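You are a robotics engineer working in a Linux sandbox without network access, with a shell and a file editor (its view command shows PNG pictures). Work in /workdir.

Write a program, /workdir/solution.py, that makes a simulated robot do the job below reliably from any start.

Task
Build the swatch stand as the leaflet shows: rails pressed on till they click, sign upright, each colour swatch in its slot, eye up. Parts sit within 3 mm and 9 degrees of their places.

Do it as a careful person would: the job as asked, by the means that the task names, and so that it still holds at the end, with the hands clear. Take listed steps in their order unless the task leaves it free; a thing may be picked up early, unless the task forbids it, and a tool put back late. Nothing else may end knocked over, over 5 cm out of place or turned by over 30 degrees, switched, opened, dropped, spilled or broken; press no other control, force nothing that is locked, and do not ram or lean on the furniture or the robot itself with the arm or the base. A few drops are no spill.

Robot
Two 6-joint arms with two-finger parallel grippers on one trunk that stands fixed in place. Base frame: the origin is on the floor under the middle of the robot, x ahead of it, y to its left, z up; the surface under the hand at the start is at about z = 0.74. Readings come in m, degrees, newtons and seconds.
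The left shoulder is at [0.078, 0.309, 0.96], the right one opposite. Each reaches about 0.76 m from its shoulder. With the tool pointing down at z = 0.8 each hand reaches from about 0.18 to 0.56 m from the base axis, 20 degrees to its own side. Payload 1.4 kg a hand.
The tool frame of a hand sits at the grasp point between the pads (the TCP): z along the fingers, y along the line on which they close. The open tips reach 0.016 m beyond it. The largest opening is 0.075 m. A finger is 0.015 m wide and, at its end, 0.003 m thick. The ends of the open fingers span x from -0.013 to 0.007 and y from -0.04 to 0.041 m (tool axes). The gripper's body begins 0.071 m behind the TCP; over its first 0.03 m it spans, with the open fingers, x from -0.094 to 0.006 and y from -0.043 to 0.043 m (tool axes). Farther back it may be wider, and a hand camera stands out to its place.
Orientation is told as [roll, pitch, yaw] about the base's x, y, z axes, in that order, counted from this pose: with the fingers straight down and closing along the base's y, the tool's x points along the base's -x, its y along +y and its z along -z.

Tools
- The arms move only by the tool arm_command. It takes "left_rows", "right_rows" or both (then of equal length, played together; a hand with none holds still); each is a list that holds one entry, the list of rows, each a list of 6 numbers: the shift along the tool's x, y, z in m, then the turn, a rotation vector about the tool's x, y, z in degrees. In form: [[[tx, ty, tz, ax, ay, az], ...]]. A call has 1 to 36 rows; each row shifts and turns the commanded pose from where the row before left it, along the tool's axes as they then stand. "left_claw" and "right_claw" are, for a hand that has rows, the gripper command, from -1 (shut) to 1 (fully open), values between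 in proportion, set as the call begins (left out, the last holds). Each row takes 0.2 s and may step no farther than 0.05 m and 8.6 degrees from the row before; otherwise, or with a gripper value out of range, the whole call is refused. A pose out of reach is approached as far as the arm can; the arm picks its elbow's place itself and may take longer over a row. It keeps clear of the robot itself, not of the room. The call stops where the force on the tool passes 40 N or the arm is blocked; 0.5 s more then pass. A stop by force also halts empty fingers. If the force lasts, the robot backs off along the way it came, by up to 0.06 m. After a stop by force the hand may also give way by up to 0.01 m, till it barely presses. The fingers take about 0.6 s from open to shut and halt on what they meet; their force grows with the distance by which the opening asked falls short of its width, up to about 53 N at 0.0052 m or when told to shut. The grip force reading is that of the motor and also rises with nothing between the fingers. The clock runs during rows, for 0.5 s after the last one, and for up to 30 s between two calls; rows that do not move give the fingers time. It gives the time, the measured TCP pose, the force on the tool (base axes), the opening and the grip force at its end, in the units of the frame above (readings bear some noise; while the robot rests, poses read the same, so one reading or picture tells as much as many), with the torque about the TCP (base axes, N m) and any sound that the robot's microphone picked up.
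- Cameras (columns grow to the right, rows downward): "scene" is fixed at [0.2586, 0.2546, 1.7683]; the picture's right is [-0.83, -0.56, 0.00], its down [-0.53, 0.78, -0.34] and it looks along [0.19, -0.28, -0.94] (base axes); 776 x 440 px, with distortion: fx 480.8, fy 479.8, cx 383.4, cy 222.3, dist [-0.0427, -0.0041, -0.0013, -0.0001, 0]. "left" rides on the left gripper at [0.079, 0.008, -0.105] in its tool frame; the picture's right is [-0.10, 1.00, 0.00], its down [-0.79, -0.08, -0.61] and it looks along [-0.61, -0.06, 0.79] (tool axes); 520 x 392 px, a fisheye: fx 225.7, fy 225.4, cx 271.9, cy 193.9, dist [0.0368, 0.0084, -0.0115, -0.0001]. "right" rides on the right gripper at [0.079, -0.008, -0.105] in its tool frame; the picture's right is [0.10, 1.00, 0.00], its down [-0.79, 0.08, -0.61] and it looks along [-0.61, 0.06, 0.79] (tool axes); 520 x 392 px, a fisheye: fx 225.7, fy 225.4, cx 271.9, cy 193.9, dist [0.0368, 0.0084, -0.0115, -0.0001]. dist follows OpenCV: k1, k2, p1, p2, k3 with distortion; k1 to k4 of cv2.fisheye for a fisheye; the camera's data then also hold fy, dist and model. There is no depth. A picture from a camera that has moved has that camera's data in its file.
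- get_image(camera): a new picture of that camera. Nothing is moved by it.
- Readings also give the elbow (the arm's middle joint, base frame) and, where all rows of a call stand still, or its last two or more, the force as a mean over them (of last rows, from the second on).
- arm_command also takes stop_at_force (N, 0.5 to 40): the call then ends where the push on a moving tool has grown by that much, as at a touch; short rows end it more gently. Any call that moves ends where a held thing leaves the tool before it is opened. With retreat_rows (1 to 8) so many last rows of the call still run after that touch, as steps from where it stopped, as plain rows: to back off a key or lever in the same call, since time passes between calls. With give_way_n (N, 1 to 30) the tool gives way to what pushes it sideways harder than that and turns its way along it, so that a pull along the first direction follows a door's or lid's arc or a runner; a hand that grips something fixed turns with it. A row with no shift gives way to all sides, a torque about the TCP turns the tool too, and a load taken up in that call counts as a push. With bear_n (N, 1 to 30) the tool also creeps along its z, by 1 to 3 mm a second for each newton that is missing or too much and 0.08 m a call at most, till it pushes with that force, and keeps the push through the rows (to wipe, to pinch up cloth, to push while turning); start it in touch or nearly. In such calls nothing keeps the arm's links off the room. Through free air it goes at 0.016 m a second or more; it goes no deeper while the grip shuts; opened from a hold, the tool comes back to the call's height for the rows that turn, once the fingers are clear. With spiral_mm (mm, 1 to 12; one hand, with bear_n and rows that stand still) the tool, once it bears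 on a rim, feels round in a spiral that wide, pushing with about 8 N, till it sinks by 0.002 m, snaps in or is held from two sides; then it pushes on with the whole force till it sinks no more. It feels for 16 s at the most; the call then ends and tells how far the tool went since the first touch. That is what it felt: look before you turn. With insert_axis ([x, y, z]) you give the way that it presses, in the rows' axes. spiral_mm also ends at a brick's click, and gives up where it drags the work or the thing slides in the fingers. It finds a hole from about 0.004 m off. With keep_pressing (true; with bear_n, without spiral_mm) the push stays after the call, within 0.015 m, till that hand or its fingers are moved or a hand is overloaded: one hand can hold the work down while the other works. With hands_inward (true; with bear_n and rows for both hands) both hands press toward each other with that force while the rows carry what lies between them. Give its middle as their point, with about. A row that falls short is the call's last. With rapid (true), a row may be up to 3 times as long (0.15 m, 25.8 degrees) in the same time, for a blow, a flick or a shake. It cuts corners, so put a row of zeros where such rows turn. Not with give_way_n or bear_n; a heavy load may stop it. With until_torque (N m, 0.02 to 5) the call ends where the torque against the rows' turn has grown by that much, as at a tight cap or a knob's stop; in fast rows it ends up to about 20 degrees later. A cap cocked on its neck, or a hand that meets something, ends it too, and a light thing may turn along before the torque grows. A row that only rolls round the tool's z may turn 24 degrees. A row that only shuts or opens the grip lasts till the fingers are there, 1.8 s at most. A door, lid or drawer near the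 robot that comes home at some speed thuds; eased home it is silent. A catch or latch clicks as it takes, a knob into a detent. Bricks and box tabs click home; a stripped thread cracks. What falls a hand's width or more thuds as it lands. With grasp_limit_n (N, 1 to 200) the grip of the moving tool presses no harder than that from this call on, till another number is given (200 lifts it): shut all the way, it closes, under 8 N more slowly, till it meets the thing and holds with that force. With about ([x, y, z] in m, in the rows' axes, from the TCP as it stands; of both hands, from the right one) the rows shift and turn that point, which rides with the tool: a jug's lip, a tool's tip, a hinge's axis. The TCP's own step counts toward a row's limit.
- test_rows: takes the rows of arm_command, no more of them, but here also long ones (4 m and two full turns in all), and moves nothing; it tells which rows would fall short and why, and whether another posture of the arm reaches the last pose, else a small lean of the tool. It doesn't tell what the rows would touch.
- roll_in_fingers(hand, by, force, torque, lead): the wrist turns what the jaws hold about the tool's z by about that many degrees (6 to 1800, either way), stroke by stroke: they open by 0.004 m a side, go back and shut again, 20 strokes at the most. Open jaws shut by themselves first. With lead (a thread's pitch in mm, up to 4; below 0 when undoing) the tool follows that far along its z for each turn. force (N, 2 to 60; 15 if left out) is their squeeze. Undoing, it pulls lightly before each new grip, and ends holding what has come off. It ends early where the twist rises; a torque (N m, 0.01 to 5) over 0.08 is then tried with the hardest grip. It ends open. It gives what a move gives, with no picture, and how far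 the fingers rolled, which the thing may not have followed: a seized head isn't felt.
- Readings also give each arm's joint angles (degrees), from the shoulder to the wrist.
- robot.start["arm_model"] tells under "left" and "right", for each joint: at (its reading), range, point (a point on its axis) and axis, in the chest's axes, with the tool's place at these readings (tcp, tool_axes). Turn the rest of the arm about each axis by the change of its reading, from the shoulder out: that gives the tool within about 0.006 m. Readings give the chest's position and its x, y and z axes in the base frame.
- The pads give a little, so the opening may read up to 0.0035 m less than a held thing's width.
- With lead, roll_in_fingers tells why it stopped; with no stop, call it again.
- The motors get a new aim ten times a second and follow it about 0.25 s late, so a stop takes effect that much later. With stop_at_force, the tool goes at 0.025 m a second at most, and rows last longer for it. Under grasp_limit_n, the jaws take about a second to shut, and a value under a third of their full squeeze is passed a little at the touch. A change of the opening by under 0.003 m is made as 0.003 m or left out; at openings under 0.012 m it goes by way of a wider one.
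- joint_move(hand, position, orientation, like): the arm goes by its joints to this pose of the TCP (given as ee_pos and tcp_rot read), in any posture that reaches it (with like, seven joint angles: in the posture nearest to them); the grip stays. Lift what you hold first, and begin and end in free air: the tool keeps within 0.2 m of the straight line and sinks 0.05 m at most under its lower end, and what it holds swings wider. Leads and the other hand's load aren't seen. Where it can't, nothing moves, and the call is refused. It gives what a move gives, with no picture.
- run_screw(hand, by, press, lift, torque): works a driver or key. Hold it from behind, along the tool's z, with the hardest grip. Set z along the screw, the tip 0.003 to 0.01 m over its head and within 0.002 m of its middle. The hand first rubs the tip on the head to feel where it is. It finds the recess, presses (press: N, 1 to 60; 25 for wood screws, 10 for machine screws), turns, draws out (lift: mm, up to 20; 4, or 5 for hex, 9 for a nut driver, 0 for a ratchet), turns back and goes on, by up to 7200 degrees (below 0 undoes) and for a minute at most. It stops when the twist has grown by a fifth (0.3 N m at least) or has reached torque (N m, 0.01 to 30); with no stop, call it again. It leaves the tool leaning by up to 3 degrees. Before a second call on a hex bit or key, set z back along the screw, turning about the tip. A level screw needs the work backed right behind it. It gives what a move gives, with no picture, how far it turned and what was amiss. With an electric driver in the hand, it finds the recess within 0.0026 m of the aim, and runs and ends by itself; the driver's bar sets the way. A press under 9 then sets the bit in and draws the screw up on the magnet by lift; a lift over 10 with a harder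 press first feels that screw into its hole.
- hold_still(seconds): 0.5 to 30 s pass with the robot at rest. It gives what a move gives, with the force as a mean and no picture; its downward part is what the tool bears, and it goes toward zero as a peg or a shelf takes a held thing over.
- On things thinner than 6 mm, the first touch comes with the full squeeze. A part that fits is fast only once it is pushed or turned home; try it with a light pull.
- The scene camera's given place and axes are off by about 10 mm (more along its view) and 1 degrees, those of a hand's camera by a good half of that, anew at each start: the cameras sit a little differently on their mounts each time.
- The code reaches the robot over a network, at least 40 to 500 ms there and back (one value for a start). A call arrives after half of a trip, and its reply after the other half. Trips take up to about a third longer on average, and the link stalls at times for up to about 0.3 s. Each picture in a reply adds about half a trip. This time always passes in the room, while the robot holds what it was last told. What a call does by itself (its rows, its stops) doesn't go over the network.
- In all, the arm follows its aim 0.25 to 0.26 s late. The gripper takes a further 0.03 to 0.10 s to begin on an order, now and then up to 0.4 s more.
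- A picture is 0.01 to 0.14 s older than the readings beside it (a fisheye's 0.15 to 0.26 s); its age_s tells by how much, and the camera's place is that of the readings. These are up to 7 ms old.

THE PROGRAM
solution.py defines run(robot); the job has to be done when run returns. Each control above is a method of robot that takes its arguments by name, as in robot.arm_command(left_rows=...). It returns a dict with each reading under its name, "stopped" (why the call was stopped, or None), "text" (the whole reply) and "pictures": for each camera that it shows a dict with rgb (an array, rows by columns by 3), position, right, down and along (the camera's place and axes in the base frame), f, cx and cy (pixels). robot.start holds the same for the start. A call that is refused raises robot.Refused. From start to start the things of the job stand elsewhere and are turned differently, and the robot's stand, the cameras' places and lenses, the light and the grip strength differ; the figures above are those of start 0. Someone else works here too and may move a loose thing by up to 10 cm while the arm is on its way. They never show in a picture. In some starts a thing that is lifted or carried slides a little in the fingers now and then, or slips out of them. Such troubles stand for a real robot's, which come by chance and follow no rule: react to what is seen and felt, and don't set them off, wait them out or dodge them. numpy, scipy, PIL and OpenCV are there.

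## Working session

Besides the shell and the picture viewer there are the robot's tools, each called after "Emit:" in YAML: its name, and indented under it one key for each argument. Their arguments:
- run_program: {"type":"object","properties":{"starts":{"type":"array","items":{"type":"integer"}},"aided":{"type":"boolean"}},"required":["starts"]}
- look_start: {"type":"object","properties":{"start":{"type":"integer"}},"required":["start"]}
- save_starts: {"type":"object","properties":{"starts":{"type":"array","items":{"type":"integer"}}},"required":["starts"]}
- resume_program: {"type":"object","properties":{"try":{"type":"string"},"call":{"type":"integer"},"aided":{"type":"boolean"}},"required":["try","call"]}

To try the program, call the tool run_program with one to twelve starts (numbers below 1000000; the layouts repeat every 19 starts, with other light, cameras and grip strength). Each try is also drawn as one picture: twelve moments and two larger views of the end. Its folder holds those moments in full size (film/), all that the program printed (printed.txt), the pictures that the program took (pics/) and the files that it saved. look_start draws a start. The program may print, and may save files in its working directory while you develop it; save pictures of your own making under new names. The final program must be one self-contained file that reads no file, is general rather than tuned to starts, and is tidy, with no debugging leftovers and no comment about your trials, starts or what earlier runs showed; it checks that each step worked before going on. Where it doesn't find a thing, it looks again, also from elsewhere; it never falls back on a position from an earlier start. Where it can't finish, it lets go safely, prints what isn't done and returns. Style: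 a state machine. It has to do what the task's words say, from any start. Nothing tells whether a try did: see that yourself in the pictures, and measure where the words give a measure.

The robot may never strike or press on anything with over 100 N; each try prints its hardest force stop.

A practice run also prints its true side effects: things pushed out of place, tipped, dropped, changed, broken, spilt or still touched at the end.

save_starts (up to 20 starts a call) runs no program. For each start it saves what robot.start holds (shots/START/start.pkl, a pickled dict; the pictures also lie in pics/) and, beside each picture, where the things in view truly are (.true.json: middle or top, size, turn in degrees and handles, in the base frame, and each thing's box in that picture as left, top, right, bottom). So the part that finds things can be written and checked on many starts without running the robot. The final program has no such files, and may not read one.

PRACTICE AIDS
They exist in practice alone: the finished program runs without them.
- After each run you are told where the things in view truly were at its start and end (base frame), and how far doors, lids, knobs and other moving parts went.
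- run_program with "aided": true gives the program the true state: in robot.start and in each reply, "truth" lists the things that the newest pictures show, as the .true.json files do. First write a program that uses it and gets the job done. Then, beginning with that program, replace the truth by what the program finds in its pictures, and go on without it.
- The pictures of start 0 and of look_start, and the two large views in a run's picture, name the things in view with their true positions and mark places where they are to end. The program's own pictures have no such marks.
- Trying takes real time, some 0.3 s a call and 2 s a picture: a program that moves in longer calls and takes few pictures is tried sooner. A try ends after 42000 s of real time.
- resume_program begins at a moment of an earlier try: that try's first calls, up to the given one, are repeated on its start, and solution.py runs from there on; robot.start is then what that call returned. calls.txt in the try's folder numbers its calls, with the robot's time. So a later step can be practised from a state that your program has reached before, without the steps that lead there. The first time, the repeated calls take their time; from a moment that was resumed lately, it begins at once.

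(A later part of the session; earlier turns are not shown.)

```bash
cd /workdir; rm dev/resume.txt; grep -v " play " runs/026_start208/say.txt | cut -c1-200
```

```text
== 43 exp t 126.6 cpu 0.44
[1] fr [0.1 0.3 0.1 0.2 0.2 0.2] t 202.0
    ('far', 0) rms [1.6 1.3 3.2] mean [ 1.3 -0.4  3. ]
    ('far', 1) rms [1.2 0.8 3. ] mean [ 0.2 -0.4 -2.1]
    ('far', 2) rms [0.8 0.6 1.6] mean [-0.7  0.1  0.4]
    ('far', 3) rms [0.6 0.8 0.8] mean [ 0.1 -0.  -0.3]
    ('near', 0) rms [0.7 1.5 1. ] mean [ 0.6 -0.9 -0.8]
    ('near', 1) rms [0.5 0.8 0.5] mean [ 0.3 -0.7  0.2]
    ('near', 2) rms [0.3 0.8 0.7] mean [ 0.2 -0.7  0.6]
    ('near', 3) rms [0.9 0.5 1.2] mean [ 0.9 -0.1  1. ]
[1, 1, 1] fr [0.2 0.3 0.2 0.2 0.1 0.2] t 284.3
    ('far', 0) rms [2.7 1.  3.1] mean [ 2.2 -0.9  2.9]
    ('far', 1) rms [1.  1.  0.9] mean [-0.8  0.5 -0.7]
    ('far', 2) rms [1.1 0.6 1.5] mean [-1.  -0.5 -1.2]
    ('far', 3) rms [0.4 0.5 0.5] mean [-0.3  0.4 -0.4]
    ('near', 0) rms [0.9 0.8 1.1] mean [ 0.8 -0.8 -0.9]
    ('near', 1) rms [0.9 1.1 1.5] mean [ 0.7 -1.1  1.5]
    ('near', 2) rms [0.6 0.5 0.6] mean [ 0.5 -0.2  0.4]
    ('near', 3) rms [0.9 0.3 1. ] mean [ 0.2 -0.3  0.4]
[1, 1, 1, 1, 1] fr [0.1 0.3 0.3 0.4 0.1 0.2] t 380.8
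    ('far', 0) rms [0.8 0.9 1.9] mean [-0.1  0.6  1.1]
    ('far', 1) rms [0.5 0.3 1.6] mean [-0.3  0.2 -1.3]
    ('far', 2) rms [0.4 0.3 2.2] mean [-0.2 -0.1 -1.1]
    ('far', 3) rms [0.4 0.9 0.8] mean [ 0.3 -0.5  0.3]
    ('near', 0) rms [2.  2.4 1.2] mean [ 1.9 -2.4  0.5]
    ('near', 1) rms [0.5 1.4 1.7] mean [ 0.3 -1.1  1.5]
    ('near', 2) rms [0.4 0.9 1.1] mean [ 0.3 -0.7  0.7]
    ('near', 3) rms [0.4 0.3 0.4] mean [ 0.3 -0.2  0.2]
[1, 2, 3, 3, 2, 1] fr [0.1 0.3 0.3 0.3 0.1 0.1] t 483.8
    ('far', 0) rms [1.2 1.3 0.8] mean [-0.6 -0.5  0.3]
    ('far', 1) rms [0.8 0.7 0.8] mean [ 0.1  0.6 -0.7]
    ('far', 2) rms [0.5 0.8 1.1] mean [ 0.4  0.1 -0.7]
    ('far', 3) rms [0.5 0.4 1.2] mean [-0.   0.2  0.5]
    ('near', 0) rms [0.8 2.  1.1] mean [ 0.7 -2.   0.8]
    ('near', 1) rms [1.1 1.6 1.4] mean [ 0.9 -1.5  1.3]
    ('near', 2) rms [1.1 0.7 1. ] mean [ 1.  -0.1  0.8]
    ('near', 3) rms [0.7 0.6 0.6] mean [ 0.3  0.4 -0. ]
left off [-2.6 -1.5  0.8 -5.9 -0.5  1.2] sag [ 0.   0.9  1.9  3.   1.  -0. ] fr [0.1 0.3 0.3 0.3 0.1 0.1] mount [  88.8    9.8 -101.8]
right off [-2.4  0.8 -0.6  1.9 -1.   2.3] sag [ 0.  -0.1  0.4  1.1  1.5  0. ] fr [0.1 0.3 0.3 0.3 0.3 0.3] mount [  80.9  -12.2 -111.7]
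end 171 t 483.8 cpu 1.46 plinth [357.6 -12.9 740.1] 178.4
```

```bash
cd /workdir; ls; ls dev src v | head -100; wc -l src/*.py
```

```text
dev
k0.py
mont.py
pics
runs
shots
solution.py
src
start0
v
dev:
__pycache__
ar0.py
b1.py
b2.py
b3.py
bm0.py
bm1.py
bm2.py
bm3.py
cal0.py
cal15.pkl
cl0.py
cn0.py
cn1.py
cn2.py
cn3.py
cn4.py
devw.py
ed.py
fake.py
fing.pkl
g1.py
g2.py
g3.py
g4.py
g5.py
g6.py
g7.py
g8.py
g9.py
h0.py
k1.py
k2.py
kin.py
lm.py
marks.pk
mk.py
o1.py
o2.py
o3.py
os0.py
os1.py
pv.py
pv.tmp
q1.py
q2.py
q3.py
q4.py
q5.py
rp.py
s1.py
s2.py
s3.py
say.txt
sm.py
stub.sh
t1.py
t2.py
t3.py
t4.py
t5.py
t6.py
t7.py
t8.py
t9.py
vis0.py
vis1.py
w1.py
w2.py
z.py

src:
__pycache__
a_base.py
b_rig.py
c_job.py

v:
a.png
b.png
bm.pk
bmA.pk
bmB.pk
g0.png
g1.png
g2.png
g3.png
g4.png
src_019
src_020
src_021
src_023
  916 src/a_base.py
  271 src/b_rig.py
  721 src/c_job.py
 1908 total
```

```bash
cd /workdir; sed -n 1,470p src/a_base.py
```

```text
"""Builds the swatch stand: rails on the plinth, swatches in their slots, sign in the ridge.

Lengths are in mm and angles in degrees unless a name says otherwise. Both hand cameras feed one
Kalman filter that holds the poses of all parts and the errors of the arms; a state machine (Job)
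picks, places and checks one part after the other.
"""
import re
from copy import copy
from functools import cache
from itertools import product

import cv2
import numpy as np
from scipy.optimize import linear_sum_assignment
from scipy.spatial.transform import Rotation

# ---------------------------------------------------------------- geometry

UP = np.array([0.0, 0.0, 1.0])
TOOL_DOWN = np.diag([-1.0, 1.0, -1.0])
TABLE_Z = 740.0


def rx(angle):
    c, s = np.cos(np.radians(angle)), np.sin(np.radians(angle))
    return np.array([[1, 0, 0], [0, c, -s], [0, s, c]])


def ry(angle):
    c, s = np.cos(np.radians(angle)), np.sin(np.radians(angle))
    return np.array([[c, 0, s], [0, 1, 0], [-s, 0, c]])


def rz(angle):
    c, s = np.cos(np.radians(angle)), np.sin(np.radians(angle))
    return np.array([[c, -s, 0], [s, c, 0], [0, 0, 1]])


def unit(vector):
    return vector / np.linalg.norm(vector)


def pose(position=(0, 0, 0), rotation=np.eye(3)):
    T = np.eye(4)
    T[:3, :3], T[:3, 3] = rotation, position
    return T


def inv(T):
    return pose(-T[:3, :3].T @ T[:3, 3], T[:3, :3].T)


def apply(T, points):
    return np.asarray(points, float) @ T[:3, :3].T + T[:3, 3]


def shifted(T, shift):
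    return pose(T[:3, 3] + shift, T[:3, :3])


def nudged(T, step):
    """T shifted by step[:3] and turned about its own origin by step[3:] (rad), in its parent's axes."""
    return pose(T[:3, 3] + step[:3], Rotation.from_rotvec(step[3:]).as_matrix() @ T[:3, :3])


def difference(A, B):
    """The step for which nudged(A, step) is B."""
    return np.r_[B[:3, 3] - A[:3, 3], Rotation.from_matrix(B[:3, :3] @ A[:3, :3].T).as_rotvec()]


def distance(A, B):
    step = difference(A, B)
    return np.linalg.norm(step[:3]), np.degrees(np.linalg.norm(step[3:]))


def yaw_of(T):
    return np.degrees(np.arctan2(T[1, 0], T[0, 0]))


def wrap(angle, period=360):
    return (angle + period / 2) % period - period / 2


def tool_pose(position, yaw=0, lean=0, tilt=0):
    """A tool pointing down, leaning its tips away from its camera and tilted across the jaws."""
    return pose(position, rz(yaw) @ rx(tilt) @ ry(-lean) @ TOOL_DOWN)


def ring(corners):
    """Each corner of a closed outline with the next one."""
    return zip(corners, corners[1:] + corners[:1])


def spread(shift, turn):
    """Six standard deviations (mm, rad) from one or three values each in mm and degrees."""
    return np.r_[np.broadcast_to(shift, 3), np.radians(np.broadcast_to(turn, 3))]


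def frame_twists(origin, axes):
    """World twists (velocity at the world origin, turn) of shifts along and turns about given axes."""
    return np.block([[axes, np.cross(origin, axes.T).T], [np.zeros((3, 3)), axes]])


# ---------------------------------------------------------------- estimation

class Belief:
    """Joint covariance of everything that is estimated; each owner keeps its own mean."""

    def __init__(self):
        self.cov = np.zeros((0, 0))
        self.owners = []

    def add(self, owner, sigma):
        start = len(self.cov)
        owner.block = np.arange(start, start + len(sigma))
        self.cov = np.pad(self.cov, (0, len(sigma)))
        self.owners.append(owner)
        self.loosen(owner.block, sigma)

    def loosen(self, block, sigma):
        self.cov[block, block] += np.square(sigma)

    def fade(self, block, keep, sigma):
        """Keeps only a share of what is known of a block and fills up with a fresh prior."""
        keep = np.broadcast_to(keep, len(block))
        self.cov[block] *= keep[:, None]
        self.cov[:, block] *= keep
        self.loosen(block, sigma * np.sqrt(1 - keep ** 2))

    def shift(self, step):
        for owner in self.owners:
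            if step[owner.block].any():
                owner.nudge(step[owner.block])

    def save(self):
        return self.cov.copy(), [(owner.parent, owner.mean) for owner in self.owners]

    def restore(self, saved):
        self.cov = saved[0].copy()
        for owner, (parent, mean) in zip(self.owners, saved[1]):
            owner.parent, owner.mean = parent, mean


class Frame:
    """An estimated pose (mean) in a parent frame; no parent means the robot's base."""

    def __init__(self, belief, parent=None, mean=np.eye(4), sigma=np.zeros(6)):
        self.belief, self.parent, self.mean = belief, parent, mean
        belief.add(self, sigma)

    @property
    def T(self):
        return self.parent.T @ self.mean if self.parent else self.mean

    def nudge(self, step):
        self.mean = nudged(self.mean, step)

    def put(self, parent, mean, sigma):
        self.parent, self.mean = parent, mean
        self.belief.fade(self.block, 0.0, sigma)

    def loosen(self, sigma, pivot=None):
        """Allows for a motion by shifts and by turns about a pivot, both in the parent's axes."""
        lever = np.zeros(3) if pivot is None else pivot - self.mean[:3, 3]
        motions = frame_twists(lever, np.eye(3)) * sigma
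        self.belief.cov[np.ix_(self.block, self.block)] += motions @ motions.T

    def twists(self):
        """World twist of this frame for each entry of the belief."""
        G = self.parent.twists() if self.parent else np.zeros((6, len(self.belief.cov)))
        G[:, self.block] = frame_twists(self.T[:3, 3], self.parent.T[:3, :3] if self.parent else np.eye(3))
        return G


class Pin:
    """A pose that is taken as exact relative to a frame."""

    def __init__(self, frame, T):
        self.frame, self.belief, self.twists, self.mean = frame, frame.belief, frame.twists, inv(frame.T) @ T

    @property
    def T(self):
        return self.frame.T @ self.mean


# ---------------------------------------------------------------- arms

UPPER_ARM, FOREARM, FOREARM_BEND, WRIST_LINK = 264.0, 252.24, 13.76, 74.0
WRIST_TO_TCP = np.array([44.0, 0.0, 166.3])
JOINT_LOW = np.array([-120, -88, 0, -88, -88, -118])
JOINT_HIGH = np.array([120, 118, 175, 88, 88, 118])
OFFSET_SIGMA = np.radians([1.0, 1.0, 1.0, 2.0, 2.5, 2.5])
SAG = np.radians([0.0, 0.0, 1.6, 2.9, 1.7, 0.0])
SAG_SIGMA = np.radians([0.0, 1.0, 1.5, 3.0, 3.0, 2.0])
PLAY_SIGMA = np.radians([0.1, 0.08, 0.1, 0.2, 0.3, 0.3])
BACKLASH = np.array([0.1, 0, 0, 0, 0, 0.04])
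STIFFNESS = np.array([80, 80, 80, 10, 10, 10])
FRICTION_LAG = np.array([0.25, 0.3, 0.25, 0.4, 0.4, 0.4])


def frame_room(T):
    """How far the hand's camera is in front of or above the robot's frame."""
    x, _, z = apply(T, (79, 0, -105))
    return max(x - 200, z - 870)


class Arm:
    """One arm: kinematics, latest readings, and the estimated difference between read and true joints.

    The difference (mean, rad) is a fixed offset, a sag under the hand's weight and a changing play;
    the slack of the gears comes on top of it.
    """

    def __init__(self, name, belief, start):
        self.name, self.belief = name, belief
        self.side = 1 if name == "left" else -1
        self.base = np.array([60.0, 300.0 * self.side, 960.0])
        self.mean = np.r_[np.zeros(6), SAG, np.zeros(6)]
        belief.add(self, np.r_[OFFSET_SIGMA, SAG_SIGMA, PLAY_SIGMA])
        self.parent = self.joints = self.held = self.grip_width = self.cached = None
        self.slack = np.zeros(6)
        self.read(start)
        self.command, self.gain, self.sides = self.reading, np.ones(3, np.float32), np.tile(SIDE_LIGHT, (8, 1))
        self.droop, self.friction, self.heading = np.zeros(6), FRICTION_LAG.copy(), np.zeros(6)
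        self.mount = inv(self.reading) @ camera_pose(start["pictures"][name])
        self.camera = Frame(belief, self, self.mount, spread((6, 4, 8), 0.5))

    def read(self, reply):
        roll, pitch, yaw = reply[self.name + "_tcp_rot"]
        self.reading = pose(1000 * np.array(reply[self.name + "_ee_pos"]), rz(yaw) @ ry(pitch) @ rx(roll) @ TOOL_DOWN)
        self.opening = 1000 * reply[self.name + "_opening"]
        joints = self.inverse(self.reading)[0]
        if self.joints is not None:
            self.slack = np.clip(self.slack - (joints - self.joints), -BACKLASH, BACKLASH)
            self.forget_play(np.exp(-np.abs(joints - self.joints).mean() / 3 - np.abs(joints - self.joints) / 2))
        self.joints = joints

    def forget_play(self, keep):
        self.belief.fade(self.block[12:], keep, PLAY_SIGMA)
        self.mean = np.r_[self.mean[:12], self.mean[12:] * keep]

    def nudge(self, step):
        self.mean = self.mean + step

    def chain(self, q):
        """TCP pose, and a point on and the direction of each joint axis."""
        plane = rz(q[0])
        shoulder = self.base + plane[:, 0] * 20
        elbow = shoulder + plane @ ry(q[1]) @ UP * UPPER_ARM
        fold = elbow + plane @ ry(q[1] + q[2] - FOREARM_BEND) @ UP * FOREARM
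        link = plane @ ry(q[1] + q[2] + q[3] - 180)
        wrist = fold - link[:, 2] * WRIST_LINK
        hand = link @ rx(q[4]) @ rz(q[5])
        T = pose(wrist + hand @ TOOL_DOWN @ WRIST_TO_TCP, hand @ TOOL_DOWN)
        points = np.array([self.base, shoulder, elbow, fold, wrist, wrist])
        return T, points, np.array([UP, plane[:, 1], plane[:, 1], plane[:, 1], link[:, 0], hand[:, 2]])

    def inverse(self, T):
        """Joint angles for a TCP pose, and the room left to the nearest limit (mm of reach or degrees)."""
        wrist = T[:3, 3] - T[:3, :3] @ WRIST_TO_TCP - self.base
        azimuth = np.degrees(np.arctan2(wrist[1], wrist[0]))
        M = rz(-azimuth) @ T[:3, :3] @ TOOL_DOWN
        pitch = np.arctan2(M[0, 2], M[2, 2])
        out = np.hypot(*wrist[:2]) - 20 + WRIST_LINK * np.sin(pitch)
        high = wrist[2] + WRIST_LINK * np.cos(pitch)
        span = np.hypot(out, high)
        bend = np.arccos(np.clip((span ** 2 - UPPER_ARM ** 2 - FOREARM ** 2) / (2 * UPPER_ARM * FOREARM), -1, 1))
        shoulder = np.arctan2(out, high) - np.arctan2(FOREARM * np.sin(bend), UPPER_ARM + FOREARM * np.cos(bend))
        elbow = bend + np.radians(FOREARM_BEND)
        q = np.r_[azimuth, np.degrees([shoulder, elbow, pitch + np.pi - shoulder - elbow,
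                                       np.arcsin(np.clip(-M[1, 2], -1, 1)), np.arctan2(M[1, 0], M[1, 1])])]
        return q, min(UPPER_ARM + FOREARM - span, (q - JOINT_LOW).min(), (JOINT_HIGH - q).min())

    def levers(self, q):
        """Lever (m) of the hand's weight about each joint."""
        T, points, axes = self.chain(q)
        return (axes * np.cross(T[:3, 3] - 130 * T[:3, 2] - points, -UP)).sum(1) / 1000

    def error(self, q):
        return np.degrees(self.mean[:6] + self.mean[6:12] * self.levers(q) + self.mean[12:]) + self.slack

    @property
    def T(self):
        """Where the tool truly is."""
        if not self.cached or self.cached[0] is not self.joints or self.cached[1] is not self.mean:
            self.cached = self.joints, self.mean, self.chain(self.joints + self.error(self.joints))[0]
        return self.cached[2]

    def twists(self):
        _, points, axes = self.chain(self.joints + self.error(self.joints))
        joint = np.vstack([np.cross(points, axes).T, axes.T])
        G = np.zeros((6, len(self.belief.cov)))
        G[:, self.block] = np.hstack([joint, joint * self.levers(self.joints), joint])
        return G

    def aim(self, T):
        """The joint readings at which the tool truly is at T."""
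        q = self.inverse(T)[0]
        return q - self.error(q)

    def commanded(self, q):
        """The pose to command so that the joints come to these readings, the elbow kept a little bent."""
        q = q + self.droop
        q = q + max(0, FOREARM_BEND + 6 - q[2]) * np.array([0, -0.49, 1, -0.51, 0, 0])
        return self.chain(np.clip(q, JOINT_LOW, JOINT_HIGH))[0]

    def wind_up(self, force, point):
        """How far the joints have to be commanded beyond their place to exert a force (N) at a point."""
        _, points, axes = self.chain(self.joints + self.error(self.joints))
        return np.degrees((axes * np.cross(point - points, force)).sum(1) / 1000 / STIFFNESS)

    def learn_lag(self, travel):
        """Splits what the joints fell short of their command into a droop and a friction part."""
        surprise = self.inverse(self.command)[0] - self.joints - self.droop - self.heading * self.friction
        surprise *= (travel * self.heading > 0.05) | (surprise * self.heading > 0)
        self.droop += 0.55 * surprise
        self.friction = np.clip(self.friction + 0.12 * surprise * self.heading, 0.1, 1.5)

    def room(self, T):
        """The least margin of a true tool pose to the joint limits, the reach and the robot's own frame."""
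        q, room = self.inverse(T)
        if room < -10:
            return room
        read = self.chain(q - self.error(q))[0]
        return min(room, self.inverse(read)[1], frame_room(read))


# ---------------------------------------------------------------- parts

COLOURS = dict(
    table=(174, 155, 120), tray=(172, 165, 146), wood=(218, 184, 132), plinth=(80, 80, 82), bevel=(58, 58, 58),
    steel=(150, 150, 152), sign=(228, 228, 228), finger=(70, 70, 72),
    white=(230, 230, 230), grey=(150, 155, 160), brown=(150, 108, 80), black=(58, 57, 55),
    green=(70, 160, 95), teal=(55, 162, 160), blue=(70, 108, 205), purple=(130, 85, 185),
    red=(198, 65, 60), orange=(238, 125, 55), yellow=(232, 198, 55), pink=(225, 118, 165))
SIDE_LIGHT = np.array([0.63, 0.59, 0.54])
OTHER_LIGHTS = np.array([(0.38, 0.35, 0.31), (0.95, 0.93, 0.9)])
ROWS = dict(high=("white", "grey", "brown", "black"), middle=("green", "teal", "blue", "purple"),
            low=("red", "orange", "yellow", "pink"))
RAIL_HEIGHT = dict(low=16, middle=32, high=48)
RAIL_Y = dict(low=-62, middle=-14, high=34)
SLOT_X, SLOT_DEPTH, RIDGE_DEPTH, CHAMFER = (-60, -20, 20, 60), 10, 14, 1.5
SLAB, RAIL_Z, RIDGE_TOP, RIDGE_Y, TENON_X, TENON_TOP = 13, 13.4, 27, 78.5, 87, 22
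CORNER = 8
TRAY_FLOOR, STRIP_TOP, SIGN_STRIP_X = 4, 16, 100
TRAY_PLACES = tuple(product((-85, -25), (-70, 0, 70)))


class Body(Frame):
    """A part made of convex pieces, with dark holes in top faces and the edges that cameras can follow.

    Its origin is the middle of its underside, x runs along it and z is up. Each piece lies between
    a low and a high bound along each of the normals, the first three of which are x, y and z.
    Its bars (a frame at the fingertips' height, and a width) are what it can be slid by.
    """

    def __init__(self, belief, name, slants=()):
        super().__init__(belief)
        self.name, self.kind, self.holder, self.seat = name, name, None, None
        self.normals = np.array([*np.eye(3), *slants])
        self.low, self.high = np.zeros((2, 0, len(self.normals)))
        self.colour, self.points, self.tangents = np.zeros((3, 0, 3))
        self.holes, self.bars = np.zeros((0, 5)), []

    def piece(self, corners, colour):
        bounds = np.array(corners) @ self.normals.T
        self.low, self.high = np.vstack([self.low, bounds.min(0)]), np.vstack([self.high, bounds.max(0)])
        self.colour = np.vstack([self.colour, COLOURS[colour]])

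    def box(self, low, high, colour, edges="tvb"):
        """Adds a box with its top (t), vertical (v) and bottom (b) edges."""
        self.piece([low, high], colour)
        corners = [(low[0], low[1]), (high[0], low[1]), (high[0], high[1]), (low[0], high[1])]
        for a, b in ring(corners):
            ends = dict(t=((*a, high[2]), (*b, high[2])), b=((*a, low[2]), (*b, low[2])),
                        v=((*a, low[2]), (*a, high[2])))
            for kind in edges:
                self.edge(*ends[kind])

    def outside(self, points):
        """How far each point lies outside each piece's box along x, y and z (below 0: between its faces)."""
        local = apply(inv(self.T), points)[:, None]
        return np.maximum(self.low[:, :3] - local, local - self.high[:, :3])

    def hole(self, x, y, z, half_x, half_y):
        """Adds a hole with a chamfered mouth."""
        self.holes = np.vstack([self.holes, (x, y, z, half_x, half_y)])
        for rim in (0, CHAMFER):
            corners = [(x + i * (half_x + rim), y + j * (half_y + rim), z - CHAMFER + rim)
                       for i, j in ((-1, -1), (1, -1), (1, 1), (-1, 1))]
            for a, b in ring(corners):
                self.edge(a, b, trim=0.5 + rim)

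    def edge(self, a, b, step=2.0, trim=1.5):
        run = np.subtract(b, a, dtype=float)
        length = np.linalg.norm(run)
        count = max(1, round((length - 2 * trim) / step))
        along = trim + (np.arange(count) + 0.5) / count * (length - 2 * trim)
        self.points = np.vstack([self.points, a + along[:, None] * run / length])
        self.tangents = np.vstack([self.tangents, np.tile(run * step / length, (count, 1))])


def make_plinth(belief):
    body = Body(belief, "plinth")
    body.box((-105, -92, 5), (105, 92, SLAB - 2), "bevel", "tb")
    body.box((-103, -90, 3), (103, 90, SLAB), "plinth", "t")
    body.box((-95, RIDGE_Y - 9, SLAB), (95, RIDGE_Y + 9, RIDGE_TOP), "plinth", "tv")
    body.hole(0, RIDGE_Y, RIDGE_TOP, 85.4, 2.3)
    body.bars.append((pose((0, RIDGE_Y, SLAB + 3.5)), 18))
    for x, y in product((-TENON_X, TENON_X), RAIL_Y.values()):
        body.box((x - 5, y - 2, SLAB), (x + 5, y + 2, TENON_TOP - 0.6), "steel", "t")
    return body


def make_tray(belief):
    body = Body(belief, "tray")
    body.box((-127.5, -135, 0), (127.5, 135, TRAY_FLOOR), "tray", "")
    for a, b in (((-127.5, -135), (-127.5, 135)), ((-127.5, -135), (127.5, -135)), ((-127.5, 135), (127.5, 135))):
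        body.edge((*a, 0), (*b, 0))
    for side in (-1, 1):
        body.box((126 * side - 1.5, -135, TRAY_FLOOR), (126 * side + 1.5, 135, 12), "tray", "tb" if side < 0 else "")
        body.box((-127.5, 133.5 * side - 1.5, TRAY_FLOOR), (127.5, 133.5 * side + 1.5, 12), "tray", "tb")
    for x in sorted({x for x, _ in TRAY_PLACES}):
        body.box((x - 7, -105, TRAY_FLOOR), (x + 7, 105, STRIP_TOP), "tray")
        body.bars.append((pose((x, 0, TRAY_FLOOR + 3.5), rz(90)), 14))
    return body


def make_rail(belief, name):
    body = Body(belief, name + " rail")
    body.kind, body.height, body.width, body.depth = "rail", RAIL_HEIGHT[name], 22, TENON_TOP - RAIL_Z
    body.box((-99, -11, 0), (99, 11, body.height), "wood")
    for x in SLOT_X:
        body.hole(x, 0, body.height, 15.35, 2.3)
    for x in (-TENON_X, TENON_X):
        body.hole(x, 0, body.height, 5.9, 2.3)
    return body


def make_swatch(belief):
    body = Body(belief, "swatch", [ry(angle) @ UP for angle in (-60, -30, 30, 60)])
    body.kind, body.height, body.width, body.depth = "swatch", 50, 4, SLOT_DEPTH
    half = [(15, 0)] + [(15 - CORNER, 50 - CORNER) + CORNER / ry(15)[0, 0] * ry(angle)[::2, 2] for angle in (75, 45, 15)]
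    outline = half + [(-x, z) for x, z in half[::-1]]
    body.piece([(x, y, z) for x, z in outline for y in (-2, 2)], "grey")
    for (a, b), y in product(ring(outline), (-2, 2)):
        body.edge((a[0], y, a[1]), (b[0], y, b[1]), trim=0.06 * np.hypot(a[0] - b[0], a[1] - b[1]))
    return body


def make_sign(belief):
    body = Body(belief, "sign")
    body.kind, body.height, body.width, body.depth = "sign", 128, 4, RIDGE_DEPTH
    body.box((-85, -2, 0), (85, 2, 128), "sign")
    for z, names in zip((119.7, 108.5, 97.2), ROWS.values()):
        for x, name in zip((11, 30.5, 50, 69.5), names):
            corners = [(x + i * 8.5, -2.02, z + j * 5) for i, j in ((-1, -1), (1, -1), (1, 1), (-1, 1))]
            body.piece([*corners, (x, 0, z)], name)
            for a, b in ring(corners):
                body.edge(a, b, step=4)
    return body


def make_leaflet(belief):
    body = Body(belief, "leaflet")
    body.box((150, -215, 0), (330, 215, 300), "sign", "")
    return body


# ---------------------------------------------------------------- vision
```

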